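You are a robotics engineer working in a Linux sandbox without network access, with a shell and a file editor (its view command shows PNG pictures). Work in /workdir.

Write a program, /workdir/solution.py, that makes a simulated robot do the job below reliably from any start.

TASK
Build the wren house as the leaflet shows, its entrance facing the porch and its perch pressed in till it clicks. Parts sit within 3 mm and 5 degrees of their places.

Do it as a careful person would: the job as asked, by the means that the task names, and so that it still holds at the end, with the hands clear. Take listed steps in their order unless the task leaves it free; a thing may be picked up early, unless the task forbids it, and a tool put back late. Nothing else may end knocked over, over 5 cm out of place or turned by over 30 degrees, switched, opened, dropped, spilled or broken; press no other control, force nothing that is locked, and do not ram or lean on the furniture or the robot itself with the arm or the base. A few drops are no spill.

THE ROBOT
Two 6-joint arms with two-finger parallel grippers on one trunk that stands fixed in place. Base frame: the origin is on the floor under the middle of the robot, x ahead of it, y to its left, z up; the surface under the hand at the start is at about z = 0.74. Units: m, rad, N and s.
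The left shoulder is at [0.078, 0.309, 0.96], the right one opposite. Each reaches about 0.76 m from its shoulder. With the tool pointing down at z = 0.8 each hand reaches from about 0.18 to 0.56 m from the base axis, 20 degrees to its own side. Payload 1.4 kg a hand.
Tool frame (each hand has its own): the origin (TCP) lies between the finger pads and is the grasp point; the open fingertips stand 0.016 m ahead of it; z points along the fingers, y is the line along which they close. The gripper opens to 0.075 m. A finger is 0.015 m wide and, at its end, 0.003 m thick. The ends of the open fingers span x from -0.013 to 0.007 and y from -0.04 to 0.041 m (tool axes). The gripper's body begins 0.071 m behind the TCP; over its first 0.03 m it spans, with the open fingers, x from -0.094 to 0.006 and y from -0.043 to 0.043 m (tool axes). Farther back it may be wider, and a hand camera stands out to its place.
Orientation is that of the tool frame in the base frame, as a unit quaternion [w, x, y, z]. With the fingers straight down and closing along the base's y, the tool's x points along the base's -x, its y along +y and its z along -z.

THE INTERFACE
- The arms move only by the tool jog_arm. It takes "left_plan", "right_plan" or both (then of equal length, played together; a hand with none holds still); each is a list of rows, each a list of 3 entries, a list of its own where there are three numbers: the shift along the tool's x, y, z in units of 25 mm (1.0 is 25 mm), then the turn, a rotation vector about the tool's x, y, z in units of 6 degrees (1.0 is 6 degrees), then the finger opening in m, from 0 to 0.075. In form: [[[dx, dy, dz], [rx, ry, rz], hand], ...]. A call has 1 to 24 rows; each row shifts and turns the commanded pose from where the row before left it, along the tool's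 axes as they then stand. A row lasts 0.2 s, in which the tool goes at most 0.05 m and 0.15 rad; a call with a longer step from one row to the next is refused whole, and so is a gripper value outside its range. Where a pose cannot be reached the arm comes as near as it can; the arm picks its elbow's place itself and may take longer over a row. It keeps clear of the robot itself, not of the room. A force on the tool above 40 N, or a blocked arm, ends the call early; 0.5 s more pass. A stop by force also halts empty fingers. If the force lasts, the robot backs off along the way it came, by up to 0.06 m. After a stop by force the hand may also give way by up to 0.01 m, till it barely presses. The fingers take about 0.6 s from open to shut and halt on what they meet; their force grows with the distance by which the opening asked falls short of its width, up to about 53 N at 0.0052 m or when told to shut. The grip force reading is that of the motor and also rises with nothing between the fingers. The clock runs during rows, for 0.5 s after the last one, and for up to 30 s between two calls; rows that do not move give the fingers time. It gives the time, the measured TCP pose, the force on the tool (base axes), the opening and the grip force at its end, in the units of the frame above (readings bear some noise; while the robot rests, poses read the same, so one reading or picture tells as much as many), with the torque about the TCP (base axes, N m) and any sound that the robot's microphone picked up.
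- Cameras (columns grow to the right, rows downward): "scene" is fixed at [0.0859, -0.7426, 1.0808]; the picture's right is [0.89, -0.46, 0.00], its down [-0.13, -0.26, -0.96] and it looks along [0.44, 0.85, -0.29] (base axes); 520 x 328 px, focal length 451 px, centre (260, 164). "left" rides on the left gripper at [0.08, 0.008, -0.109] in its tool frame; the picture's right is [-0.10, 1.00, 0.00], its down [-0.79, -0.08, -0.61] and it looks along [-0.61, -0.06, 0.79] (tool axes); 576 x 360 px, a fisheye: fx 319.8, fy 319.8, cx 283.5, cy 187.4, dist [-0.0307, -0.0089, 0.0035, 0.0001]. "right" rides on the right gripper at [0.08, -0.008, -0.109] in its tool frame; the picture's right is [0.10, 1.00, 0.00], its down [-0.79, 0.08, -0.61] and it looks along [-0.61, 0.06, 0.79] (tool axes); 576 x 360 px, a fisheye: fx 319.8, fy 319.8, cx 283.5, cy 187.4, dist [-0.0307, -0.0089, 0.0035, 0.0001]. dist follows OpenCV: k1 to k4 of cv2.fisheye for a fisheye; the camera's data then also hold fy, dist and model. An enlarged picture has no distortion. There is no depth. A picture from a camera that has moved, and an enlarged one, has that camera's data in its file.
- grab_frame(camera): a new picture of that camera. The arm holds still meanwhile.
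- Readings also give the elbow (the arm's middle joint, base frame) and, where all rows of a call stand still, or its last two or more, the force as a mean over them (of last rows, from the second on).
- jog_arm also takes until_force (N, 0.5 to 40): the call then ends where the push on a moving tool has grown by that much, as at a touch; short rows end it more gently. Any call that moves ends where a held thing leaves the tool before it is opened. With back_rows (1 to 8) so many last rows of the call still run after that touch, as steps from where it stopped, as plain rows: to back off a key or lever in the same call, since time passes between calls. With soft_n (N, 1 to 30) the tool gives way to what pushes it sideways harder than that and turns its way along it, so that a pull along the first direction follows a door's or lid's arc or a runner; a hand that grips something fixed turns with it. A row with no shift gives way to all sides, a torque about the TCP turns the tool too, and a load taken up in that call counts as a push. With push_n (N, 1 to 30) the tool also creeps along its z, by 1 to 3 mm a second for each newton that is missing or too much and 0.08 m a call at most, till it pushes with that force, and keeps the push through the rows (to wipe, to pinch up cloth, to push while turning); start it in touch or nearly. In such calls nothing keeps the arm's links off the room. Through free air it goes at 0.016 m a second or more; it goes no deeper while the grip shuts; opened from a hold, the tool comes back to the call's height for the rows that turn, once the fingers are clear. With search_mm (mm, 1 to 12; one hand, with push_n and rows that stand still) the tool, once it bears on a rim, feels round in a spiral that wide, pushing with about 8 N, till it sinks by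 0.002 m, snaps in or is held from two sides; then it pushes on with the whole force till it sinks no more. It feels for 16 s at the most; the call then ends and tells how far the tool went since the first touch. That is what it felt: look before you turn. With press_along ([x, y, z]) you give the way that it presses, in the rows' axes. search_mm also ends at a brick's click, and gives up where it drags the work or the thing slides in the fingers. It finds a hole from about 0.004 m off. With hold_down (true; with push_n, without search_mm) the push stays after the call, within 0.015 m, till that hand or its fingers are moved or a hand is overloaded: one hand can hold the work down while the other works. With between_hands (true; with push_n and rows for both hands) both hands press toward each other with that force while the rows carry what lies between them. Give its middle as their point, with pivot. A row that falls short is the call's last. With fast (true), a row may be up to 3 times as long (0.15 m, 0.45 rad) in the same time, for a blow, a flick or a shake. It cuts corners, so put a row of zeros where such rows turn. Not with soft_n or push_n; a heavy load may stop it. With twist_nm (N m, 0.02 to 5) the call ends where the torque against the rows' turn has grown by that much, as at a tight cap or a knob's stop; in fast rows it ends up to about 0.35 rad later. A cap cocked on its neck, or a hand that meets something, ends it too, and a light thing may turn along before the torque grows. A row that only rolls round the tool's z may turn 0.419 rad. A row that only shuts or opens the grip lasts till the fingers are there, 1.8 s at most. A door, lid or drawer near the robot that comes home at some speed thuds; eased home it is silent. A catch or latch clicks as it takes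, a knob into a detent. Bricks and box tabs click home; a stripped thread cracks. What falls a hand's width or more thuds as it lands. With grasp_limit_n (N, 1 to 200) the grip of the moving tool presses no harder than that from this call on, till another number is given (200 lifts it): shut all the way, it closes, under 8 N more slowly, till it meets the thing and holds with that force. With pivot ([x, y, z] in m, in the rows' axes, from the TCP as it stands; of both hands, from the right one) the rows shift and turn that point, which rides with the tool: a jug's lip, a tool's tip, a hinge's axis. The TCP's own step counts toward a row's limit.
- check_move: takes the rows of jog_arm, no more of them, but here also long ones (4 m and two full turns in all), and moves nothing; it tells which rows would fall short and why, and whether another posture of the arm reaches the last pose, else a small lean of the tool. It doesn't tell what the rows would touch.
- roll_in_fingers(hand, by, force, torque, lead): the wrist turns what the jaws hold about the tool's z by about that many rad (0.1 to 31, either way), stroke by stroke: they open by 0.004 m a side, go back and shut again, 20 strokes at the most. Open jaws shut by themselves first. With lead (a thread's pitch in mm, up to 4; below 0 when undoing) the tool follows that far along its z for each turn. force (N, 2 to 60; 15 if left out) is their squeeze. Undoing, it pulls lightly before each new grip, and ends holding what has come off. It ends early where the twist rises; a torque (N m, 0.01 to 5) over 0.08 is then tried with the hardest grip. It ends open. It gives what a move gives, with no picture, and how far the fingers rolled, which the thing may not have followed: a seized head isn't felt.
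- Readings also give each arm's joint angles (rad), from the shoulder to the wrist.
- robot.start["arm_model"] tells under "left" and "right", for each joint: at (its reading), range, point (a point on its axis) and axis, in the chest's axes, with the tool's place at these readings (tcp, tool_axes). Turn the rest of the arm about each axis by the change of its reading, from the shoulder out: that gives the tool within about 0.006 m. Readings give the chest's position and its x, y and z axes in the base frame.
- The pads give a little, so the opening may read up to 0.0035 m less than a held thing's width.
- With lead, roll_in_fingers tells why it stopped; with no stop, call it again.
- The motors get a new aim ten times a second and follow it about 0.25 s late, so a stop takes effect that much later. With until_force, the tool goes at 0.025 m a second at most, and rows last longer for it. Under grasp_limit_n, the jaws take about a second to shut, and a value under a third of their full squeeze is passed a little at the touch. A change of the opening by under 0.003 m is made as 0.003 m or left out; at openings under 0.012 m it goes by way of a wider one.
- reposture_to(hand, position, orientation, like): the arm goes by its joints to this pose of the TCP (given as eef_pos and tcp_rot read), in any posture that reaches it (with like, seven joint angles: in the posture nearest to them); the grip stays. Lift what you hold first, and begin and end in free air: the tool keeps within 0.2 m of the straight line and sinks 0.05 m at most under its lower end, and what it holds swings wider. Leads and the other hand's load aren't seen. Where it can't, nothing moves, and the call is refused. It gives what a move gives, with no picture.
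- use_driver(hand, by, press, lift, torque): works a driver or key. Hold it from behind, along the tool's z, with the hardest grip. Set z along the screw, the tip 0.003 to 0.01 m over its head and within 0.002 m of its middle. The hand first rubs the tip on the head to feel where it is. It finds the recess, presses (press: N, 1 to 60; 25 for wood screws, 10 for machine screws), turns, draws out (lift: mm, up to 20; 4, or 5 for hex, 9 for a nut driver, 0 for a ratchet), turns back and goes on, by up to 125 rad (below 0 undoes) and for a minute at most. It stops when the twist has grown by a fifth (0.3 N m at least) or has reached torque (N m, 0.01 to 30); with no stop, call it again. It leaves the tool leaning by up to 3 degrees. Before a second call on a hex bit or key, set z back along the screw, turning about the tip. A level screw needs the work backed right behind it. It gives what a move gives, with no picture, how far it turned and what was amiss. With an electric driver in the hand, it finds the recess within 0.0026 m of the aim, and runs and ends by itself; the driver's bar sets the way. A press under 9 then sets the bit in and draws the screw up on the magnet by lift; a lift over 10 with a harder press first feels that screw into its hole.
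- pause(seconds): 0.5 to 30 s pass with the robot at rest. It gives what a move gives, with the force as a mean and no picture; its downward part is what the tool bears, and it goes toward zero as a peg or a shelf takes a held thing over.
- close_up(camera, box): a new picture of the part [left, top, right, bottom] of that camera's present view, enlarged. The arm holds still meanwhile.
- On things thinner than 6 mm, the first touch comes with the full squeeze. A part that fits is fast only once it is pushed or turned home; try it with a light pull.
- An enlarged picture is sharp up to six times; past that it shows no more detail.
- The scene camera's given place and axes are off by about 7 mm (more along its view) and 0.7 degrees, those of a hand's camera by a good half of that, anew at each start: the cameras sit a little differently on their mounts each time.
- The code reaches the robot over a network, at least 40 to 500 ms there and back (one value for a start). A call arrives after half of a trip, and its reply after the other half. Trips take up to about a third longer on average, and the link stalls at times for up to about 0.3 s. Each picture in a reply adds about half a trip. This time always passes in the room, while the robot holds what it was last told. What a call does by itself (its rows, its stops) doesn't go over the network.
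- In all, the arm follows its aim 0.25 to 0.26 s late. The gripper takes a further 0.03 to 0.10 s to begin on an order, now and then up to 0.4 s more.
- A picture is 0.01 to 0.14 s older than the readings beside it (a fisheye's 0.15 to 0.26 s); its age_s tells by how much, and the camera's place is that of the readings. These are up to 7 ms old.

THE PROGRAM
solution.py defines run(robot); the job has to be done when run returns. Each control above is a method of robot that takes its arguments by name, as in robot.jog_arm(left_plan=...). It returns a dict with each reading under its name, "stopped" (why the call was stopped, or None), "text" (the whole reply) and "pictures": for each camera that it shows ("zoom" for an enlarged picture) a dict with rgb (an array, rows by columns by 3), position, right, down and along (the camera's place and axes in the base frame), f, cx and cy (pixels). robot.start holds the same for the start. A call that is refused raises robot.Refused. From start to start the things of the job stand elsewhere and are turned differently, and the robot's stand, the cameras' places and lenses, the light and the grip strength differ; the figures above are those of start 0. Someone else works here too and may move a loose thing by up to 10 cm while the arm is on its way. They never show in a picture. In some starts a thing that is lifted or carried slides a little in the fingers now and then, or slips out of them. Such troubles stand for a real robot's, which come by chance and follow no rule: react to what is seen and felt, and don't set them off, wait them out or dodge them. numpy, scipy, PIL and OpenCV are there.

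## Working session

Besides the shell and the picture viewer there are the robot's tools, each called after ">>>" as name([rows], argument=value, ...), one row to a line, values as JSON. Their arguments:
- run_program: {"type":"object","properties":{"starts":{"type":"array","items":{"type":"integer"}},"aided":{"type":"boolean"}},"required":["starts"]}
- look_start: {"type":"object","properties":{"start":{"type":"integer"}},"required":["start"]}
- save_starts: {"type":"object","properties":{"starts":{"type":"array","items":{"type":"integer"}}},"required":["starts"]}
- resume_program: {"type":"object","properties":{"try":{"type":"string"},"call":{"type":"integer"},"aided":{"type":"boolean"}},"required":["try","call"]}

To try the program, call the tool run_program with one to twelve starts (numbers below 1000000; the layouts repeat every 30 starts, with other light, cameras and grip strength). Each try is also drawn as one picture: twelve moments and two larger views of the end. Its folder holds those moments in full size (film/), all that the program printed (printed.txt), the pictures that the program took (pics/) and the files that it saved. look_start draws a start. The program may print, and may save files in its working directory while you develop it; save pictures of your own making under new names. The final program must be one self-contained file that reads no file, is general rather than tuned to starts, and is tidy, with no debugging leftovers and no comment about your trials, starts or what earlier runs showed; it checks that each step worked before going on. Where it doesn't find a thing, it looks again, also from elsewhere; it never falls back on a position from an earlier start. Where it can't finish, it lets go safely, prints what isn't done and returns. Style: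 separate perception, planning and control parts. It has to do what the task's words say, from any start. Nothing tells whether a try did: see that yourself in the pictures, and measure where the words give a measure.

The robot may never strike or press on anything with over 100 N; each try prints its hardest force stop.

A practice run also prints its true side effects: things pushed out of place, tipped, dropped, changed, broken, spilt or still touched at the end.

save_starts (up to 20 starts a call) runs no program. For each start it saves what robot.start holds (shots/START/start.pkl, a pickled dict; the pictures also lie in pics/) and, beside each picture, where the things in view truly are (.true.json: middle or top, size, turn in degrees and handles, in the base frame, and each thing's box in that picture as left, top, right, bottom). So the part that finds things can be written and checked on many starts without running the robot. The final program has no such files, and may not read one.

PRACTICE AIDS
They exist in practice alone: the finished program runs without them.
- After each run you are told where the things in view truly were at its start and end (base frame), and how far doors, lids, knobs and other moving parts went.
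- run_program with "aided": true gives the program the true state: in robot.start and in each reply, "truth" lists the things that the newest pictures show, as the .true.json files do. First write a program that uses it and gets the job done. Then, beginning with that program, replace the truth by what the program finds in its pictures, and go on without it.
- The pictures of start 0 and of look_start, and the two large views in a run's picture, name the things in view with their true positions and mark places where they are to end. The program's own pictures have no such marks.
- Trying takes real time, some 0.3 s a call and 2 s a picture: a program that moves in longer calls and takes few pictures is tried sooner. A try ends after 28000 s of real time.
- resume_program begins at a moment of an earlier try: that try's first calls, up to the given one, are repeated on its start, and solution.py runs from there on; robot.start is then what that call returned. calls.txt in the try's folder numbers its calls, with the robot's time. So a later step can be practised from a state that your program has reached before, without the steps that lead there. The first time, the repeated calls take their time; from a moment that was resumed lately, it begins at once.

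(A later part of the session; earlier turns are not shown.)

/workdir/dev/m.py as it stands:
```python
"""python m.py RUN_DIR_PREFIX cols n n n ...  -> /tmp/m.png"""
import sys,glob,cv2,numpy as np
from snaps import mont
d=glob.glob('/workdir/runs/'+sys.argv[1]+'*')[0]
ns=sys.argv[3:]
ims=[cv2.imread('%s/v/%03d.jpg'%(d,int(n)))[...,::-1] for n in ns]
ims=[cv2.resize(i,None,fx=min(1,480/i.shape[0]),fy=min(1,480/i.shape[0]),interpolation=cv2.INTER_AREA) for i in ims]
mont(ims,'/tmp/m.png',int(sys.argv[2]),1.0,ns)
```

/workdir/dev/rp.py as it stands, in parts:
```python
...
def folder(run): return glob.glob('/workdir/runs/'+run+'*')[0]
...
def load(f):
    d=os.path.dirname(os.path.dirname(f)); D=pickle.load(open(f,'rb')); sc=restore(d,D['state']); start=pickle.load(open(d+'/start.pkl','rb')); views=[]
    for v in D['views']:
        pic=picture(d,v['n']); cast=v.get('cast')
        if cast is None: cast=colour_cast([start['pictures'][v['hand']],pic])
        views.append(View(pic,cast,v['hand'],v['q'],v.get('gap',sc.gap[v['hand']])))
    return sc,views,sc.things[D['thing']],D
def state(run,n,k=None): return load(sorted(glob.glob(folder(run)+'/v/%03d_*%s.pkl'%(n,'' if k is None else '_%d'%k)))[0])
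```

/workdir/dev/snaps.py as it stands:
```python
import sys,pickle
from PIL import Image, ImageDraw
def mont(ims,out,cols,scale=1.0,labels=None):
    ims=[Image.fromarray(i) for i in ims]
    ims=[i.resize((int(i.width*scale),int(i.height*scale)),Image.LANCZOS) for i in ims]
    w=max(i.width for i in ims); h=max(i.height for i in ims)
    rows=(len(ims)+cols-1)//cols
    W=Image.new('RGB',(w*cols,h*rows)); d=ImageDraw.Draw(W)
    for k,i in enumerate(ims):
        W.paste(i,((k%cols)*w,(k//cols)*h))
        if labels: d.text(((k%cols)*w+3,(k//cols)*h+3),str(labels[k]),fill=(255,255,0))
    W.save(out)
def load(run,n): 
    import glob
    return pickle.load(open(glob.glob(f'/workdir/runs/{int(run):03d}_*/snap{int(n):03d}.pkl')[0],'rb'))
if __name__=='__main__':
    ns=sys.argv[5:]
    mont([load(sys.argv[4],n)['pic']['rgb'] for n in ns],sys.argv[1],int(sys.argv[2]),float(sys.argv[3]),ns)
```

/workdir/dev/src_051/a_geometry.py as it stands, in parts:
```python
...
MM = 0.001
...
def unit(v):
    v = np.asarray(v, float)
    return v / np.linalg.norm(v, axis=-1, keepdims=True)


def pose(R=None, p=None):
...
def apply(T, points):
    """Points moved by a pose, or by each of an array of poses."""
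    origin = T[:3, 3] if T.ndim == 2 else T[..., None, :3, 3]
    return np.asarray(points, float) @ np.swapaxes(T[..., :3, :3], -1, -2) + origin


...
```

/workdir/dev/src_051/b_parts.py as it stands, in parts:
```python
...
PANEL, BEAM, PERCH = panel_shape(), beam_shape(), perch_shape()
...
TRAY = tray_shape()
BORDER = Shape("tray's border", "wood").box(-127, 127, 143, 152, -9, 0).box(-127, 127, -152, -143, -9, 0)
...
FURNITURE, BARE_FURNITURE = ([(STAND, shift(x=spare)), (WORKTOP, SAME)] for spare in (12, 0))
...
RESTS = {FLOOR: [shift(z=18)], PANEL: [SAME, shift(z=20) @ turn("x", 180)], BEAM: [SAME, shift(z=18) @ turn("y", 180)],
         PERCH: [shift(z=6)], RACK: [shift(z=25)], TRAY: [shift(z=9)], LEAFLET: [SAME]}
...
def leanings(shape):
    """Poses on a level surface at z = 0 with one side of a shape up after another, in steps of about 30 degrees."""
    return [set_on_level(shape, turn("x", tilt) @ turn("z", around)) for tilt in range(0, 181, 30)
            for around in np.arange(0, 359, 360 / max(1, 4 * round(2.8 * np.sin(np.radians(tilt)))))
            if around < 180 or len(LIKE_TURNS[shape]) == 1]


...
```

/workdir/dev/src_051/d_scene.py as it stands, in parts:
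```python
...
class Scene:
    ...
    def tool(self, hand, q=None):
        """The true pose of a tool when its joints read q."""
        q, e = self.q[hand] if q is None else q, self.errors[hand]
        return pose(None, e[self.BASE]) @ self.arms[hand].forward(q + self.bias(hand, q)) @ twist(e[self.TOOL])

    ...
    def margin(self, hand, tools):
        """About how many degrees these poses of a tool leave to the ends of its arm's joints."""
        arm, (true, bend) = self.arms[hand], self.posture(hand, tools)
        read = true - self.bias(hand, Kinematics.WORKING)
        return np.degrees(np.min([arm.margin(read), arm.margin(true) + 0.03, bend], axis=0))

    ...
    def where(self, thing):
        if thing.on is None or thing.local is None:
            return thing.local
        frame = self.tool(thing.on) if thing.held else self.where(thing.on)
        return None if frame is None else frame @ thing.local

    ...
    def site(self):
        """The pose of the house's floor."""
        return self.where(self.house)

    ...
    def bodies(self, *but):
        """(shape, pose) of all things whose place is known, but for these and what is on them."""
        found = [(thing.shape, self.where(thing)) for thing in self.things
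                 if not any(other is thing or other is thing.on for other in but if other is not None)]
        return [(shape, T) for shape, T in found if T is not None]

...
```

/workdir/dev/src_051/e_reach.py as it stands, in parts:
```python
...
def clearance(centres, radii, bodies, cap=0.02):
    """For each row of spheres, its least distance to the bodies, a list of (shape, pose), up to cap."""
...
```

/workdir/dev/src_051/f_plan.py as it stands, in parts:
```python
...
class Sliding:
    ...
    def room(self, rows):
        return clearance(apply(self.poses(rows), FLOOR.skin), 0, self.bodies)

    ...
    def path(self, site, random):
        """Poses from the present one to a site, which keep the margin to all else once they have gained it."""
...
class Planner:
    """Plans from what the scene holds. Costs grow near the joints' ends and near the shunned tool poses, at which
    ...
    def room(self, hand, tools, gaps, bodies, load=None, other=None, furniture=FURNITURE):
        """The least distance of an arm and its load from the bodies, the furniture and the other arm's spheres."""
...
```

```bash
cd /workdir; mv dev/DROP dev/DROP.off; f=runs/052_start409/log.txt; n=$(grep -n "was refused" $f | head -1 | cut -d: -f1); sed -n "$((n-22)),$((n+60))p" $f | cut -c1-175
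```

```text
       r p[ 242.9 -407.6 1005.1] lag[ 2.2  2.8  0.1 -0.  -0.2  0. ] F[ 1.4 -0.2  0.5] gap 74.9   
       l p[350.2  75.7 888.6] lag[-0.1  0.  -0.  -0.  -0.   0. ] F[ 0.3 -0.  -0.6] gap 23.1   
       l p[430.3 345.5 944.9] lag[-0.2 -2.9  0.5 -0.4 -0.2  0.2] F[-0.5 -0.3 -0.1] gap 23.1   
       l p[430.3 345.6 944.9] lag[-0.3 -2.9  0.4 -0.3 -0.1  0.2] F[-0.6 -0.4 -0.4] gap 23.1   
       l p[430.2 345.5 945.2] lag[ 0.1  0.1 -0.2  0.   0.2 -0.2] F[-0.1 -0.1 -0.1] gap 34.0   
         v038l sight rack ok 0.82/230 [ 0.8 -0.8  0.3 -0.1 -0.1  0. ] s2
       l p[427.1 345.7 885.4] lag[-0.2 -0.7  0.3 -0.3  0.3 -0.1] F[1.1 0.6 0.9] gap 34.0   
         v039l sight rack ok 0.81/219 [ 0.5 -0.2 -0.1 -0.  -0.1  0. ] s1
       l p[425.6 346.1 879.4] lag[-0.7  1.   1.2 -0.1 -0.   0.3] F[1.5 0.  0.6] gap 34.0   
       l p[425.8 344.5 880.4] lag[ 1.1  0.6  0.6 -0.   0.5  0.1] F[1.4 0.  0.1] gap 34.0   
       l p[427.7 346.9 880.8] lag[-1.2 -1.1 -0.4  0.2 -0.3 -0. ] F[ 2.1  1.2 -0.2] gap 34.0   
       l p[425.7 344.9 881.2] lag[ 1.   0.7 -0.2 -0.1  0.1  0.1] F[ 0.4  0.  -0.3] gap 34.0   
       l p[425.6 344.8 881.6] lag[ 0.2  0.1 -0.4  0.   0.  -0.1] F[-1.  -0.3 -0.2] gap 9.2   
 196.0 #122 WITHDRAW left
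       l p[425.9 344.7 915.6] lag[-0.5 -0.2  1.9  0.1  0.   0. ] F[-1.1  0.1 -0.8] gap 9.2   
 197.7 #123 DELIVER entrance gable
       l p[472.3 191.5 929. ] lag[ 104.9 -114.4    9.9    7.9  -13.7  -77.6] F[-2.2 -0.2 -1.3] gap 9.2   
       l p[453.7  37.7 912.9] lag[-1.4 -0.9  0.2  0.3  0.1  0.2] F[ 2.3 -1.5  0.1] gap 9.2   
   => DROP entrance gable [460.5  37.1 796.5]
       l p[454.   36.3 914.7] lag[-0.1  1.4 -1.9 -0.2 -0.3 -0. ] F[-0.2 -0.  -0.6] gap 21.1   
       l p[454.1  36.2 914.8] lag[ 0.   0.1 -0.1  0.  -0.   0. ] F[-0.5  0.4 -0.3] gap 21.1   
       l p[454.1  36.2 915.1] lag[ 0.1  0.1 -0.3 -0.  -0.   0. ] F[-1.   0.9 -0.2] gap 8.9   
!! a move was refused: row 1 steps farther than a row can; nothing moved
 211.8 #128 WITHDRAW left
 211.8 #128 WITHDRAW right
 211.8 #128 DELIVER entrance gable
       l p[437.2  49.7 911.7] lag[ 7.2  9.5 -5.9 -2.8  2.3 -1.2] F[-1.2  1.8  2.9] gap 8.9   
         v040l sight floor ok 0.82/452 [-3.6  1.8  0.4  0.2  0.5  0.1] s16
         v040l sight entrance gable FAIL 0.25/37  
 213.5 #130 WATCH right entrance gable
         v041l sight floor ok 0.85/464 [ 0.5 -0.5 -0.1 -0.1 -0.1 -0. ] s35
         v041l sight entrance gable FAIL 0.23/33  
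!! the entrance gable is not seen where it should be
 213.5 #131 WITHDRAW left
 213.5 #131 WITHDRAW right
 213.5 #131 DELIVER entrance gable
       l p[434.2  54.1 909.5] lag[ 7.   4.2 -3.5 -1.6  2.5 -0.6] F[ 2.2 -1.7 12. ] gap 8.9   
         v042l sight floor ok 0.85/434 [-1.2  0.1 -0.6  0.1  0.1 -0.2] s17
         v042l sight entrance gable FAIL 0.22/33  
 215.4 #133 WATCH right entrance gable
         v043l sight floor ok 0.85/431 [-0.1  0.  -0.1  0.   0.  -0.1] s4
         v043l sight entrance gable FAIL 0.19/28  
!! the entrance gable is not seen where it should be
 215.4 #134 WITHDRAW left
       l p[422.3  58.5 974.8] lag[-11.  -11.3  13.3   4.2  -4.8   1.8] F[-1.4  0.5 -1.1] gap 8.9   
 218.1 #135 WITHDRAW right
 218.1 #135 DELIVER entrance gable
 218.1 #135 REGRIP entrance gable
         v044l sight entrance gable FAIL 0.25/37  
 218.1 #136 HAND_OVER entrance gable  grip[  51.5   -0.    85.2 -155.9    0.    90. ]
       l p[ 366.9  126.  1007.3] lag[ 10.   11.9  14.2 -16.6   2.3  65.6] F[ 0.  -0.4  0. ] gap 8.9   
       l p[ 372.4  138.2 1020.2] lag[-0.1  3.3  1.3 -0.6  0.4 -0.2] F[-0.2  0.3  0. ] gap 8.9   
 227.0 #138 TAKE entrance gable grip[  51.5   -0.    85.2 -155.9    0.    90. ]
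       r p[ 242.1 -406.7 1005.3] lag[ 0.3  0.6 -0.2 -0.1 -0.1 -0. ] F[ 0.9 -0.5  0.6] gap 34.0   
       r p[ 337.6   47.5 1018.5] lag[ 0.7 -2.  -1.8  0.4 -0.   0.4] F[0.6 0.7 2.1] gap 34.0   
         v045r sight entrance gable FAIL 0.32/65  
       r p[365.2  78.5 998.6] lag[-0.1  1.1  1.1 -0.3  0.2 -0.1] F[-1.3 -0.8  0.2] gap 34.0   
         v046r sight entrance gable FAIL 0.37/65  
       r p[368.2  81.  997.8] lag[-0.3  0.5  0.1 -0.  -0.2 -0. ] F[-1.3 -1.1 -0.4] gap 34.0   
       r p[368.5  82.  998.5] lag[-1.1 -0.4  0.5 -0.1 -0.2  0.8] F[-0.6 -1.2 -0.2] gap 8.9   
       l p[ 373.1  138.3 1020.8] lag[ 0.  -0.1 -0.1 -0.   0.  -0.2] F[ 0.5 -0.3 -0.4] gap 22.8   
 238.0 #146 WITHDRAW left
       l p[ 335.6  154.  1070.8] lag[ 0.4 -1.9 -0.3  0.5  0.1  0.1] F[ 0.4 -0.1 -1.1] gap 22.8   
       l p[ 245.3  411.3 1004.2] lag[-0.3  1.3  0.8 -0.3  0.2  0.1] F[-0.1 -0.5  0.8] gap 22.8   
 243.7 #148 DELIVER entrance gable
 243.7 #148 REGRIP entrance gable
         v047r sight entrance gable FAIL 0.52/88  
 243.7 #149 HAND_OVER entrance gable  grip[ -5.5   0.  115.9   0.  150.    0. ]
       r p[ 430.2   -9.2 1005.7] lag[ 0.5  0.3  0.6 -0.4  0.7  0.2] F[-2.5 -1.  -0.6] gap 8.9   
 246.4 #150 TAKE entrance gable grip[ -5.5   0.  115.9   0.  150.    0. ]
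       l p[ 245.2  411.4 1004.3] lag[-0.  0. -0.  0.  0.  0.] F[ 0.  -0.3  0.3] gap 22.8   
       l p[ 378.    42.5 1075.7] lag[-0.2 -3.2 -0.7  0.6 -0.1 -0.2] F[-1.3  0.8  0.7] gap 22.8   
       l p[ 378.2   42.2 1075.9] lag[-0.3  0.2  0.2 -0.  -0.  -0.1] F[-0.7  0.9 -1.2] gap 33.7   
       l p[ 407.4   48.  1023.2] lag[ 0.  -0.9  1.1  0.1 -0.2 -0.1] F[-0.3  0.7 -0.2] gap 33.7   
         v049l sight entrance gable FAIL 0.35/49  
       l p[ 410.7   49.9 1018.6] lag[ 1.5 -0.   1.  -0.4  0.2 -0.1] F[0.1 1.2 0.4] gap 33.7   
       l p[ 410.6   49.5 1020.1] lag[ 0.3  0.5  0.2 -0.1 -0.2  0.3] F[-1.   0.7 -0.3] gap 33.7   
       l p[ 410.7   49.1 1020.7] lag[-0.6  0.2 -0.1  0.  -0.1  0. ] F[-0.1  0.3 -0.2] gap 8.6   
       r p[ 430.8   -9.3 1006.6] lag[-0.1 -0.4 -0.4  0.  -0.2  0. ] F[-0.7 -0.3 -0.8] gap 22.8   
 259.6 #160 WITHDRAW right
       r p[ 423.8  -46.9 1037. ] lag[-1.  -0.7 -0.9  0.1 -0.2  0.1] F[ 0.6  1.  -0.9] gap 22.8   
       r p[ 246.9 -412.6 1004.5] lag[-1.9 -2.6  0.5  0.2 -0.2 -0.5] F[0.7 0.1 1.3] gap 22.8   
 266.1 #162 DELIVER entrance gable
```

```bash
cd /workdir; f=runs/052_start409/log.txt; n=$(grep -n "DROP ridge" $f | head -1 | cut -d: -f1); sed -n "$n,\$p" $f | grep -v "sight floor\|sight tray\|sight rack\|WITHDRAW" | cut -c1-140 | grep -v "^       [lr] p" | head -120
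```

```text
   => DROP ridge beam [375.  -81.2 871.4]
!! the ridge beam slipped out of the fingers
 642.1 #456 FIND ridge beam
         v124l search ridge beam FAIL 1.00/34  
         v125l search ridge beam ok 0.88/140 [ 29.3  69.4  26.6 173.   28.6 -29.7] s-1
         v126l sight ridge beam ok 0.80/132 [ 0.   0.6 -0.3  0.3 -0.5 -0.5] s4
 656.2 #463 FETCH ridge beam
 656.2 #463 NUDGE ridge beam
!! the ridge beam can be neither taken nor pushed
 656.2 #463 FIND ridge beam
         v127l search ridge beam ok 0.82/160 [ -1.8  -0.7  14.5 148.4   0.4 -99.7] s-1
         v128l sight ridge beam ok 0.73/144 [ 0.1  0.2 -0.1 -0.2 -0.3  0.3] s3
 663.1 #466 FETCH ridge beam
 663.1 #466 NUDGE ridge beam
!! the ridge beam can be neither taken nor pushed
 670.6 #467 FIND ridge beam
         v129l search ridge beam ok 0.75/138 [   6.5   -5.9   -1.    -0.6 -132.2    1. ] s-1
         v130l sight ridge beam FAIL 0.60/82  
         v132l search ridge beam ok 0.89/148 [  13.5   -0.3    4.1 -148.9    0.2   99.8] s-1
         v133l sight ridge beam ok 0.81/136 [-0.3  0.3 -0.5  0.5 -0.8 -0.7] s3
 689.5 #475 FETCH ridge beam
 689.5 #475 NUDGE ridge beam
!! the ridge beam can be neither taken nor pushed
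 689.5 #475 FIND ridge beam
         v134l search ridge beam ok 0.84/173 [-19.3  -0.1   7.3  -0.2  54.6   0.1] s-1
         v135l sight ridge beam ok 0.91/198 [-0.8 -0.   1.1 -0.4  2.4 -0.1] s3
 696.0 #478 FETCH ridge beam
 696.0 #478 TAKE ridge beam grip[ -0.  45.  -8.  -0.   0. -90.]
         v136r sight ridge beam ok 0.65/80 [5.6 0.5 0.2 0.1 0.8 0. ] s8
         v137r sight ridge beam ok 0.68/88 [ 1.1  0.3  0.6 -0.   0.5  0.1] s3
!! the fingers missed the ridge beam
 719.0 #490 FIND ridge beam
         v138r search ridge beam FAIL 0.70/59  
         v139r search ridge beam ok 0.88/148 [ -1.9   0.3  24.5 177.1  -1.    6.8] s-1
         v140r sight ridge beam ok 0.87/144 [ 0.1  0.1 -0.2 -0.5 -0.8  0.1] s0
 728.5 #495 FETCH ridge beam
 728.5 #495 NUDGE ridge beam
!! the ridge beam can be neither taken nor pushed
 728.5 #495 FIND ridge beam
         v141r search ridge beam ok 0.90/174 [-5.5  0.1  9.5  2.6 20.1  0.1] s-1
         v142r sight ridge beam ok 0.89/170 [-0.2  0.1  0.2 -0.  -0.3 -0.1] s2
 737.7 #498 FETCH ridge beam
 737.7 #498 TAKE ridge beam grip[ -0.  -25.   25.  127.3 127.3  -0. ]
         v143l sight ridge beam FAIL 0.43/46  
!! the ridge beam is not seen where it should be
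 752.6 #503 FIND ridge beam
         v144l search ridge beam ok 0.73/87 [  8.6  -8.3 -12.   -0.8 -18.3   0.2] s-1
         v145l sight ridge beam ok 0.66/94 [ 0.1  0.3 -0.1 -0.6 -0.1  0.3] s1
 752.6 #505 FETCH ridge beam
 752.6 #505 NUDGE ridge beam
!! the ridge beam can be neither taken nor pushed
 752.6 #505 FIND ridge beam
         v146l search ridge beam ok 0.87/158 [-2.   6.5  8.8  4.7 13.3  0.4] s-1
         v147l sight ridge beam ok 0.77/139 [ 0.1 -0.   0.1 -0.1  0.4  0.1] s3
 762.7 #509 FETCH ridge beam
 762.7 #509 TAKE ridge beam grip[ -0.  -22.7  25.9 121.  121.  -12.7]
         v148l sight ridge beam ok 0.54/58 [ 1.  -1.1  0.2 -0.4 -0.1 -0.1] s4
         v149l sight ridge beam FAIL 0.59/62  
!! the ridge beam is not seen where it should be
 777.2 #515 FIND ridge beam
         v150l search ridge beam ok 0.93/121 [ -3.1   4.8  20.7 173.5  -0.4  23.1] s-1
         v151l sight ridge beam ok 0.94/135 [-0.1 -0.4  0.4 -0.3  0.4 -0.1] s1
 777.2 #517 FETCH ridge beam
 777.2 #517 TAKE ridge beam grip[ 0.  47.3 -8.9  9.4 -9.4 89.6]
         v152r sight ridge beam ok 0.84/157 [ 1.   0.2 -1.5  1.   1.   0.7] s9
         v153r sight ridge beam ok 0.83/142 [ 0.8 -0.7 -1.1  0.7  0.3  0.2] s15
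!! the fingers missed the ridge beam
 803.1 #529 FIND ridge beam
         v154r search ridge beam ok 0.79/147 [ 1.6  3.1 -3.8  4.2  5.5 -0.1] s-1
         v155r sight ridge beam ok 0.81/149 [-0.1  0.1 -0.3 -0.1  0.1 -0. ] s1
 803.1 #531 FETCH ridge beam
 803.1 #531 TAKE ridge beam grip[ -0. -45.  -8.  -0.  -0.  90.]
         v156r sight ridge beam ok 0.62/135 [-0.3  0.4  0.1 -0.1  0.1 -0.1] s1
         v157r sight ridge beam FAIL 0.70/91  
!! the ridge beam is not seen where it should be
 815.9 #536 FIND ridge beam
         v158r search ridge beam ok 0.75/120 [-10.7  14.2 -24.8  -2.1  42.3  -1.4] s-1
         v159r sight ridge beam ok 0.78/131 [-0.2  3.   0.1  0.   0.   0. ] s0
 815.9 #538 FINISH 
!! Not in place: ridge beam, perch.
errors {'left': array([-0.5,  0.3, -0.7,  1.1, -0.9,  2.1,  0. ,  0. ,  0.1,  0.9,  0.8,  0. ]), 'right': array([ 0.1, -0.2,  0.4, -0.3, -0.
```

```bash
cd /workdir; f=runs/052_start415/log.txt; n=$(grep -n "DROP wall" $f | head -1 | cut -d: -f1); sed -n "$n,\$p" $f | grep -v "sight floor\|sight tray\|sight rack" | cut -c1-140 | head -64
```

```text
   => DROP wall [254.2 351.2 805.4]
       l p[259.  351.9 888. ] lag[ 0.2 -0.4  0.  -0.   0.1  0.4] F[-1.  -0.1 -0.2] gap 21.1   
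       l p[259.  351.9 887.8] lag[ 0.1 -0.   0.2  0.  -0.  -0. ] F[-0.8 -0.1 -0.4] gap 21.1   
       l p[259.  351.9 887.9] lag[ 0.  0. -0.  0. -0. -0.] F[-0.2  0.1  0. ] gap 0.0   
!! the wall slipped out of the fingers
 223.4 #116 WITHDRAW left
       l p[259.6 352.1 912.9] lag[-0.7  0.5 -0.9  0.  -0.   0.2] F[-1.2  0.  -0.4] gap 0.0   
 225.0 #117 WITHDRAW right
 225.0 #117 FIND wall
       l p[212.8 320.7 911.3] lag[-0.8 -0.1 -1.2 -0.   0.1 -0. ] F[0.1 0.4 1.5] gap 0.0   
       l p[212.4 321.  910.9] lag[ 0.2  0.5  0.4 -0.1 -0.   0.2] F[0.3 0.3 0.3] gap 74.9   
       l p[238.9 312.6 905.4] lag[-0.9 -1.9  0.8  0.1 -0.1  0.3] F[-0.6 -0.1  0.9] gap 74.9   
         v039l search wall ok 0.82/63 [ 67.4  12.3   9.9 128.6   2.2 111.5] s-1
         v040l sight wall ok 0.78/64 [ 1.7  0.3 -0.1 -0.1  0.2  0.2] s1
 238.8 #124 FETCH wall
 238.8 #124 TAKE wall grip[ 40.7   0.   41.2   0.  -70.    0. ]
       l p[239.7 312.7 905.6] lag[ 0.1 -1.1 -0.3  0.2  0.1 -0.3] F[-0.4 -0.3  0.1] gap 30.5   
       l p[203.7 250.2 877.9] lag[-0.6  0.2  0.8 -0.2 -0.1  0.2] F[-0.6  0.4 -0.1] gap 30.5   
         v041l sight wall FAIL 0.62/72  
!! the wall is not seen where it should be
 247.8 #127 WITHDRAW left
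 247.8 #127 WITHDRAW right
 247.8 #127 FIND wall
         v042l search wall ok 0.96/153 [-11.4  -7.2  -0.3  -0.1   2.9  22.8] s-1
         v043l sight wall ok 0.94/151 [-0.2  0.3 -0.2  0.1 -0.1 -0.1] s2
 247.8 #129 FETCH wall
 247.8 #129 TAKE wall grip[ 40.7   0.   16.2   0.  -70.    0. ]
       l p[214.1 300.5 865. ] lag[-0.3  0.4 -0.7 -0.2 -0.2 -0.3] F[0.6 0.4 0.2] gap 30.5   
         v044l sight wall ok 0.92/129 [-0.1  0.  -0.6 -0.1 -0.1 -0.1] s1
       l p[211.5 282.1 828.9] lag[ 1.3 -2.3  1.   0.2  0.   0.3] F[-1.2  0.3  0.9] gap 30.5   
         v045l sight wall ok 0.93/140 [ 0.1  0.1  0.2 -0.   0.  -0. ] s0
       l p[210.4 282.6 824.8] lag[ 0.3 -0.3 -0.3  0.2 -0.1 -0.4] F[ 1.  -0.6  0.6] gap 30.5   
       l p[210.  283.1 824.5] lag[-0.2  0.7  0.2  0.1  0.1 -0.2] F[ 0.3 -0.2  1. ] gap 9.1   
 262.3 #135 WITHDRAW left
 262.3 #135 DELIVER wall
 262.3 #135 REGRIP wall
         v046l sight wall ok 0.91/83 [ 0.9 -0.3 -1.  -0.  -0.7  0.4] s1
 262.3 #136 HAND_OVER wall  grip[ -2.8   0.   83.    0.  165.    0. ]
!! there is no free route
 262.3 #136 WITHDRAW left
 262.3 #136 WITHDRAW right
 262.3 #136 DELIVER wall
 262.3 #136 REGRIP wall
         v047l sight wall ok 0.91/83 [ 0.  -0.  -0.  -0.  -0.1 -0. ] s0
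 262.3 #137 HAND_OVER wall  grip[ -2.8   0.   83.    0.  165.    0. ]
!! there is no free route
 262.3 #137 WITHDRAW left
 262.3 #137 WITHDRAW right
 262.3 #137 DELIVER wall
 262.3 #137 REGRIP wall
         v048l sight wall ok 0.91/83 [ 0.  0. -0. -0. -0. -0.] s0
 262.3 #138 HAND_OVER wall  grip[ -2.8   0.   83.    0.  165.    0. ]
!! there is no free route
 262.3 #138 WITHDRAW left
 262.3 #138 WITHDRAW right
 262.3 #138 DELIVER wall
 262.3 #138 REGRIP wall
         v049l sight wall ok 0.91/83 [-0.  0.  0. -0.  0. -0.] s0
 262.3 #139 HAND_OVER wall  grip[ -2.8   0.   83.    0.  165.    0. ]
!! there is no free route
 262.3 #139 WITHDRAW left
 262.3 #139 WITHDRAW right
 262.3 #139 DELIVER wall
 262.3 #139 REGRIP wall
```

```bash
cd /workdir/dev; python m.py 052_start409 4 125 126 132 135 139 140 141 142 150 151 153 155; cp /tmp/m.png /tmp/m1.png; python m.py 052_start415 3 42 45 46; cp /tmp/m.png /tmp/m2.png; python -c "
import cv2; a=cv2.imread('/tmp/m1.png'); cv2.imwrite('/tmp/m1.png',cv2.resize(a,None,fx=0.7,fy=0.7,interpolation=cv2.INTER_AREA)); a=cv2.imread('/tmp/m2.png'); cv2.imwrite('/tmp/m2.png',cv2.resize(a,None,fx=0.7,fy=0.7,interpolation=cv2.INTER_AREA))"; f=../runs/052_start415/log.txt; grep -n -A14 "262.3 #15[01]" $f | tail -24 | cut -c1-130
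```

```text
340: 262.3 #150 WITHDRAW right
341: 262.3 #150 DELIVER wall
342: 262.3 #150 REGRIP wall
343-         v061l sight wall ok 0.91/83 [ 0.  0. -0.  0. -0. -0.] s0
344: 262.3 #151 HAND_OVER wall  grip[ -2.8   0.   83.    0.  165.    0. ]
345-!! there is no free route
346: 262.3 #151 WITHDRAW left
347: 262.3 #151 WITHDRAW right
348: 262.3 #151 DELIVER wall
349: 262.3 #151 REGRIP wall
350-         v062l sight wall ok 0.91/83 [ 0.  0.  0. -0. -0. -0.] s0
351- 262.3 #152 HAND_OVER wall  grip[ -2.8   0.   83.    0.  165.    0. ]
352-       l p[369.5 215.4 981.4] lag[-25.6  55.  -57.4 -14.2 -14.    7.9] F[-1.8  0.6 -0.2] gap 9.1   
353-       l p[ 425.6  154.2 1002.8] lag[-0.9 -0.7  3.  -0.1 -0.5 -0.2] F[ 0.   0.  -0.1] gap 9.1   
354- 303.1 #154 TAKE wall grip[ -2.8   0.   83.    0.  165.    0. ]
355-       r p[ 244.9 -409.7 1004.8] lag[-0.  -0.4  0.1  0.  -0.  -0.1] F[-0.4  0.5 -0.4] gap 33.6   
356-       r p[ 420.7   28.2 1007.3] lag[ 1.8  4.1 -0.2 -0.7  0.4  0.6] F[0.3 0.  0. ] gap 33.6   
357-         v063r sight wall ok 0.99/133 [ 2.2  1.5  0.2  0.1  0.3 -0.2] s3
358-       r p[ 429.    70.9 1002.6] lag[ 0.3 -1.3  0.4  0.2 -0.5 -0.8] F[-1.  -1.4  0.6] gap 33.6   
359-         v064r sight wall ok 0.99/139 [ 0.3 -0.1 -0.7 -0.   0.1 -0.1] s2
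360-       r p[ 430.1   75.5 1002.4] lag[-0.3 -2.3 -0.1  0.4 -0.  -0.3] F[-1.3 -1.  -0.4] gap 33.6   
361-       r p[427.3  75.1 999.6] lag[ 0.2  1.6 -0.2 -0.2 -0.1  0.4] F[ 1.  -0.2  0.9] gap 33.6   
362-       r p[ 429.1   74.7 1000.2] lag[ 1.1 -0.2 -0.4  0.1  0.4  0.1] F[-0.5 -1.6  0.6] gap 33.6   
363-       r p[ 429.6   75.1 1001.3] lag[-0.7 -1.1  0.2  0.  -0.1 -0.1] F[-0.4 -1.1  0.5] gap 9.1   
```

View /tmp/m1.png

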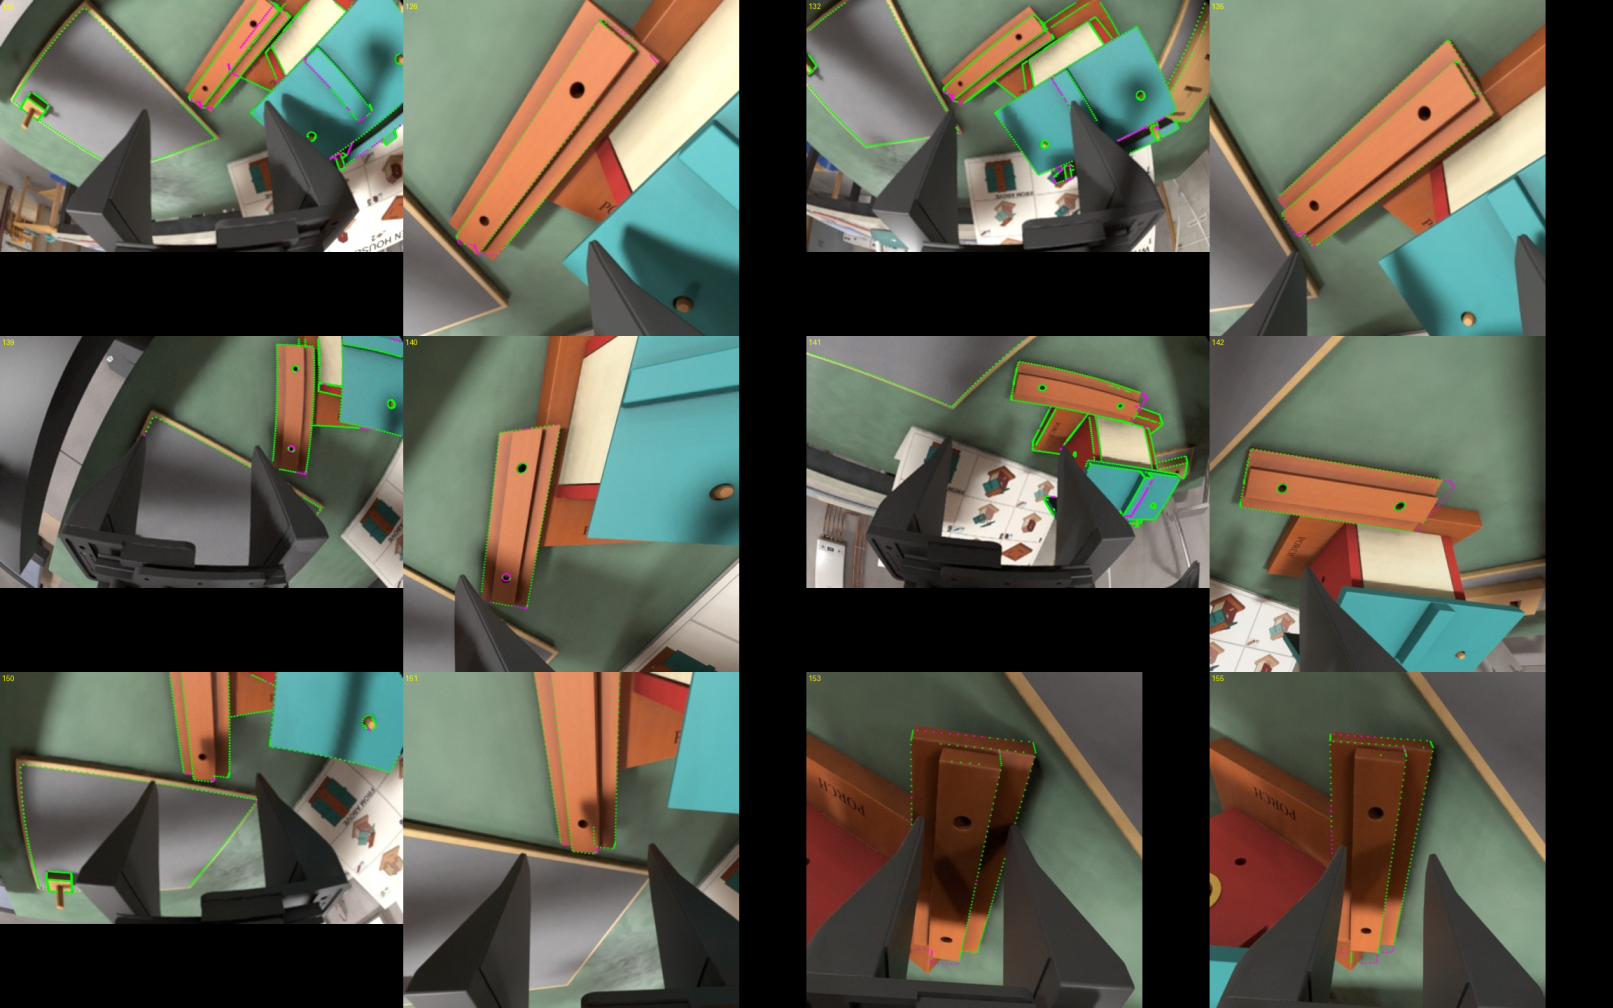

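View /tmp/m2.png

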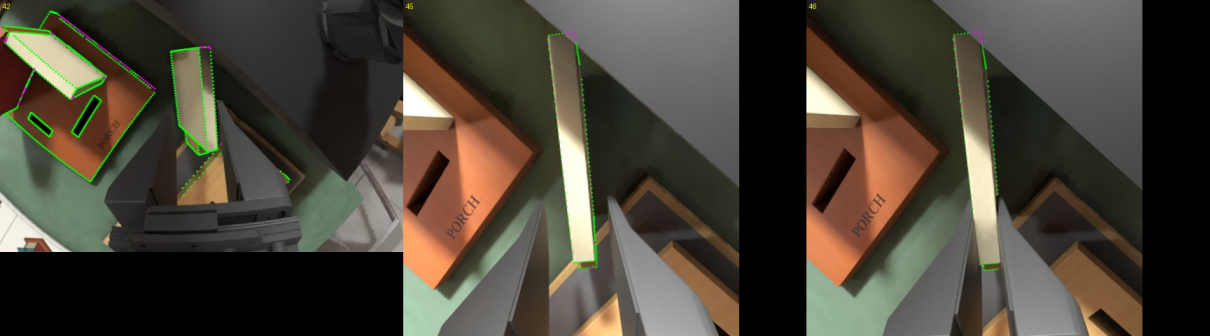

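```bash
cd /workdir/dev; cat > /tmp/t1.py <<'EOF'
from rp import *
np.set_printoptions(precision=2,suppress=True,linewidth=200)
d=folder('052_start409')
for f in sorted(glob.glob(d+'/v/1[2-5]*_sight_10.pkl')):
    sc,views,th,D=load(f)
    if th.held: continue
    T=sc.where(th); sk=apply(T,BEAM.skin)
    print(os.path.basename(f)[:3],'mid',apply(T,BEAM.middle)*1e3,'z',T[:3,2],'y',T[:3,1],'lowest %.0f'%(sk[:,2].min()*1e3),'house %.1f'%(clearance(sk[None],0,[b for b in sc.bodies(th) if b[0] not in (TRAY,BORDER)])[0]*1e3), 'site',sc.site[:2,3]*1e3)
print(BEAM.middle,[r[:3] for r in RESTS[BEAM]],len(leanings(BEAM)))
EOF
PYTHONPATH=$PYTHONPATH:/workdir/dev python /tmp/t1.py; sed -n 195,283p ../src/b_parts.py
```

```text
121 mid [ 291.19 -204.37  757.94] z [0. 0. 1.] y [-0.11  0.99 -0.  ] lowest 749 house 15.7 site [389.98 101.16]
122 mid [ 290.57 -204.07  758.11] z [0. 0. 1.] y [-0.11  0.99 -0.  ] lowest 749 house 15.9 site [390.   101.18]
126 mid [378.35  -8.34 758.52] z [-0.28 -0.19 -0.94] y [ 0.61 -0.79 -0.02] lowest 740 house -8.2 site [390.29 101.23]
128 mid [370.15 -14.39 760.35] z [-0.58 -0.45  0.67] y [-0.61  0.79  0.01] lowest 743 house 3.1 site [390.01 101.28]
130 mid [383.04 -11.53 749.22] z [ 0. -0. -1.] y [-0.6  0.8 -0. ] lowest 740 house -8.4 site [389.85 101.31]
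133 mid [377.87  -8.45 758.56] z [-0.28 -0.19 -0.94] y [ 0.61 -0.79 -0.02] lowest 741 house -8.2 site [389.88 101.3 ]
135 mid [367.99 -16.42 760.09] z [ 0.43  0.36 -0.83] y [ 0.61 -0.79 -0.03] lowest 738 house 4.3 site [389.79 101.35]
136 mid [368.25 -16.25 758.94] z [ 0.46  0.38 -0.8 ] y [ 0.61 -0.79 -0.02] lowest 736 house 3.7 site [389.79 101.34]
137 mid [368.28 -16.17 759.02] z [ 0.46  0.38 -0.8 ] y [ 0.61 -0.79 -0.02] lowest 736 house 3.7 site [389.8  101.37]
140 mid [370.64 -14.1  752.73] z [-0.44 -0.31  0.84] y [-0.6   0.8  -0.02] lowest 738 house -3.4 site [389.8  101.56]
142 mid [365.08 -18.07 758.69] z [-0.18 -0.15  0.97] y [-0.61  0.79  0.01] lowest 747 house 5.8 site [389.87 101.56]
143 mid [364.82 -18.15 758.81] z [-0.18 -0.15  0.97] y [-0.61  0.79  0.01] lowest 747 house 6.1 site [389.87 101.57]
145 mid [376.47 -19.37 747.95] z [-0.42 -0.32  0.85] y [-0.61  0.8  -0.  ] lowest 735 house -4.0 site [389.88 101.61]
147 mid [369.27 -17.06 755.14] z [-0.21 -0.25  0.95] y [-0.64  0.77  0.06] lowest 740 house 0.9 site [389.9  101.63]
148 mid [369.34 -17.   755.33] z [-0.21 -0.24  0.95] y [-0.64  0.77  0.05] lowest 740 house 0.9 site [389.89 101.61]
149 mid [369.53 -16.92 755.21] z [-0.21 -0.24  0.95] y [-0.63  0.77  0.05] lowest 740 house 0.7 site [389.91 101.6 ]
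151 mid [365.76 -14.97 758.1 ] z [ 0.45  0.32 -0.83] y [ 0.6  -0.8   0.02] lowest 736 house -1.6 site [389.93 101.6 ]
152 mid [365.7  -14.64 757.76] z [ 0.46  0.32 -0.83] y [ 0.6  -0.8   0.03] lowest 735 house -2.3 site [389.93 101.6 ]
153 mid [365.29 -14.81 759.19] z [ 0.46  0.34 -0.82] y [ 0.6  -0.8   0.01] lowest 738 house 1.0 site [389.92 101.59]
155 mid [366.26 -16.84 764.63] z [ 0.47  0.45 -0.76] y [ 0.64 -0.76 -0.06] lowest 739 house 11.6 site [389.82 101.61]
156 mid [366.17 -17.11 764.78] z [ 0.47  0.45 -0.76] y [ 0.64 -0.77 -0.06] lowest 739 house 11.8 site [389.83 101.62]
157 mid [366.27 -17.09 764.64] z [ 0.47  0.45 -0.76] y [ 0.64 -0.77 -0.05] lowest 739 house 11.6 site [389.84 101.62]
159 mid [359.79 -42.49 781.38] z [ 0.77  0.62 -0.12] y [ 0.63 -0.78 -0.02] lowest 756 house 20.0 site [389.8  101.61]
[0.   0.   0.01] [array([[1., 0., 0., 0.],
       [0., 1., 0., 0.],
       [0., 0., 1., 0.]]), array([[-1.  ,  0.  ,  0.  ,  0.  ],
       [ 0.  ,  1.  ,  0.  ,  0.  ],
       [-0.  ,  0.  , -1.  ,  0.02]])] 20
def hand_shape(gap):
    """The hand, in the tool's frame, with the edges that its own camera sees."""
    shape = Shape("hand", "grey").box(-94, 8, -50, 50, -101, -60)
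    for side in (-1, 1):
        def at(x, thickness, z):
            return x, side * (gap / MM / 2 + thickness), z

        shape.solid([at(x, t, z) for z, back, thick in FINGER for x in (back, 6) for t in (0, thick)])
        shape.edge(at(6, 2.92, 13), at(5.97, 6.64, -8), (1, 0, 0), (0, side, 3), spacing=1)
        shape.edge(at(6.46, 7.88, -14), at(6.85, 17.49, -38), (1, 0, 0), (0, side, 3), spacing=1)
        shape.edge(at(6, 0.7, 15.7), at(6, 1.9, 15.7), (1, 0, 0), (0, 0, 1), spacing=0.15)
    return shape.done()


FLOOR, PLAIN, ENTRANCE, WALL = floor_shape(), gable_shape(False), gable_shape(True), wall_shape()
PANEL, BEAM, PERCH = panel_shape(), beam_shape(), perch_shape()
BOARDS = (PLAIN, ENTRANCE, WALL)
BLOCK = Shape("perch block", "wood").prism(rect(-20, 20, -20, 20), 0, 14, "xyz", spacing=2).done()
TRAY = tray_shape()
BORDER = Shape("tray's border", "wood").box(-127, 127, 143, 152, -9, 0).box(-127, 127, -152, -143, -9, 0)
BORDER.box(118, 127, -152, 152, -9, 0).box(-127, -118, -152, 152, -9, 0).done()
RACK = Shape("rack", "wood").prism(rect(-60, 60, -130, 130), -16, 0, "xyz", spacing=8)
RACK.box(-100, 100, -150, 150, -25, -16).done()
LEAFLET = Shape("leaflet", "grey").prism([(0, 0), (3, 0), (155, 264), (152, 265)], -210, 210, "yzx", spacing=10).done()
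WRIST = Shape("wrist", "grey").box(-86, -2, -42, 42, -260, -101).box(-2, 108, -27, 27, -138, -92).done()
FOREARM = Shape("forearm", "grey").box(-280, 40, -42, 42, -42, 42).done()
STAND = Shape("stand", "grey").box(-92, 158, -500, 500, 827, 900).box(-82, 3, -45, 45, 890, 1600).done()
WORKTOP = Shape("bench", "grey").box(100, 1200, -1000, 1000, 600, 740).done()

BENCH, TRAY_TOP = 740.0, 749.0

# The arms keep farther from the robot's stand unless the work is close to it
FURNITURE, BARE_FURNITURE = ([(STAND, shift(x=spare)), (WORKTOP, SAME)] for spare in (12, 0))

# Where the boards stand in the rack, the perch's block on the tray, and the perch in its block
RACK_SLOTS = [(WALL, shift(0, -105)), (WALL, shift(0, -35)), (ENTRANCE, shift(0, 40)), (PLAIN, shift(0, 110))]
BLOCK_SPOT, IN_BLOCK = shift(80, -105), shift(z=14) @ turn("y", 90)

# How things lie on a level surface at z = 0; the first is the usual one
RESTS = {FLOOR: [shift(z=18)], PANEL: [SAME, shift(z=20) @ turn("x", 180)], BEAM: [SAME, shift(z=18) @ turn("y", 180)],
         PERCH: [shift(z=6)], RACK: [shift(z=25)], TRAY: [shift(z=9)], LEAFLET: [SAME]}
RESTS.update({board: [shift(z=5) @ turn("x", 90), shift(z=5) @ turn("x", -90)] for board in BOARDS})


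def set_on_level(shape, T):
    """The pose T raised or lowered till the shape touches the level z = 0."""
    return pose(None, (0, 0, -apply(T, shape.vertices)[:, 2].min())) @ T


def leanings(shape):
    """Poses on a level surface at z = 0 with one side of a shape up after another, in steps of about 30 degrees."""
    return [set_on_level(shape, turn("x", tilt) @ turn("z", around)) for tilt in range(0, 181, 30)
            for around in np.arange(0, 359, 360 / max(1, 4 * round(2.8 * np.sin(np.radians(tilt)))))
            if around < 180 or len(LIKE_TURNS[shape]) == 1]


# Where the parts go, in the floor's frame
PLACES = {
    PLAIN: [shift(0, 50, 0)],
    WALL: [shift(x, 0, 0) @ turn("z", 90) for x in (-50, 50)],
    ENTRANCE: [shift(0, -50, 0)],
    PANEL: [turn("z", a) @ shift(-SLOPE_PEG[0], 0, SLOPE_PEG[1]) @ turn("y", -SLOPE) @ shift(-11) for a in (0, 180)],
    BEAM: [shift(0, 0, RIDGE)],
    PERCH: [shift(0, -55, PERCH_HEIGHT) @ turn("z", 90)],
}
LEAFLET_ORDER = [PLAIN, WALL, WALL, ENTRANCE, PANEL, PANEL, BEAM, PERCH]

# The turns after which a part looks and fits as before
HALF_TURN = np.array([SAME, turn("z", 180)])
LIKE_TURNS = {FLOOR: SAME[None], PLAIN: HALF_TURN, ENTRANCE: SAME[None], WALL: HALF_TURN, PANEL: SAME[None],
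              BEAM: HALF_TURN, PERCH: np.array([turn("x", a) for a in range(0, 360, 15)])}

# The way in which a part goes into its place, in its own frame; how many mm of it are guided; the points that lead
WAYS = {
    PLAIN: ((0, 0, -1), TAB, [(-28, 0, -TAB), (28, 0, -TAB)]),
    WALL: ((0, 0, -1), TAB, [(-20, 0, -TAB), (20, 0, -TAB)]),
    ENTRANCE: ((0, 0, -1), TAB, [(-28, 0, -TAB), (28, 0, -TAB)]),
    PANEL: ((0, 0, -1), 12.0, [(11, -50, 0), (11, 50, 0)]),
    BEAM: ((0, 0, -1), 14.0, [(0, -50, 0), (0, 50, 0)]),
    PERCH: ((1, 0, 0), 9.0, [(9, 0, 0)]),
}

# Boards that go in close beside others come down this much nearer to the porch
ASIDE = {WALL: shift(y=-9), ENTRANCE: shift(y=-9)}


def drawn_out(shape, mm):
    """The pose of a part that is drawn so many mm out of its place, in the frame of that place."""
    return shift(*-mm * np.array(WAYS[shape][0]))
```

```bash
cd /workdir/dev; cat > t_route.py <<'EOF'
from rp import *
np.set_printoptions(precision=1,suppress=True,linewidth=200)
sc,views,th,D=state('052_start415',47)
pl=Planner(sc); h='left'; T=sc.tool(h); print(T[:3],np.degrees(sc.q[h]),sc.margin(h,T))
for way in [(0,0,1),(1,0,1),(1,0,0.3),(0,-1,1),(0,1,1),(1,1,1),(1,-1,1)]:
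    tools=np.array([pose(None,unit(np.array(way,float))*l*MM)@T for l in range(0,81,10)])
    print(way,'margin',sc.margin(h,tools),'room',pl.room(h,tools,sc.gap[h],sc.bodies(th),th,None,BARE_FURNITURE)*1e3,'stand',pl.room(h,tools,sc.gap[h],[],None,None,FURNITURE[:1])*1e3)
EOF
python t_route.py
```

```text
[[-0.7 -0.7 -0.1  0.2]
 [-0.6  0.7 -0.4  0.3]
 [ 0.3 -0.2 -0.9  0.8]] [-19.7   8.8 144.2  39.2  71.6  22.9] 30.922935394344776
(0, 0, 1) margin [30.9 31.8 32.7 33.7 34.9 34.3 31.6 28.9 26.2] room [ 0.5 -3.1 -3.1 -3.1 -3.1 -3.1 -3.1 -3.1 -1.6] stand [ 4.6  4.6  4.6  4.6 13.6 17.1 20.  20.  20. ]
(1, 0, 1) margin [30.9 33.  35.1 37.2 39.4 38.6 36.7 34.9 33. ] room [ 0.5  4.   8.6  9.2 13.3 18.5 20.  20.  20. ] stand [ 4.6 11.7 18.8 20.  20.  20.  20.  20.  20. ]
(1, 0, 0.3) margin [30.9 33.2 35.4 37.7 40.1 42.5 42.6 41.5 40.3] room [ 0.5  3.4  6.2  4.5 -2.1 -2.9 -0.9  1.9 -2.4] stand [ 4.6 14.2 20.  20.  20.  20.  20.  20.  20. ]
(0, -1, 1) margin [30.9 30.8 30.7 30.8 31.  31.3 31.7 32.2 32.8] room [ 0.5 -1.7 -3.1 -3.1 -3.1 -3.1 -3.1 -3.1 -3.1] stand [ 4.6  4.6  4.6  4.6  4.6  8.9 16.  17.1 17.1]
(0, 1, 1) margin [30.9 32.3 33.7 35.2 36.8 35.5 33.1 30.8 28.5] room [ 0.5 -1.7 -3.1 -3.1 -3.1 -3.1 -3.1 -3.1 -3.1] stand [ 4.6  4.6  4.6  4.6  4.6  8.9 16.  17.1 17.1]
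(1, 1, 1) margin [30.9 33.2 35.5 37.9 39.8 37.7 35.7 33.7 31.7] room [ 0.5  2.2  4.3  8.4 14.  17.4 12.8 12.3 13.4] stand [ 4.6 10.4 16.2 20.  20.  20.  20.  20.  20. ]
(1, -1, 1) margin [30.9 32.  33.2 34.4 35.8 37.2 38.6 40.2 40.1] room [ 0.5  2.7  6.8  1.7  5.2 10.8 16.5 18.5 10.4] stand [ 4.6 10.4 16.2 20.  20.  20.  20.  20.  20. ]
```

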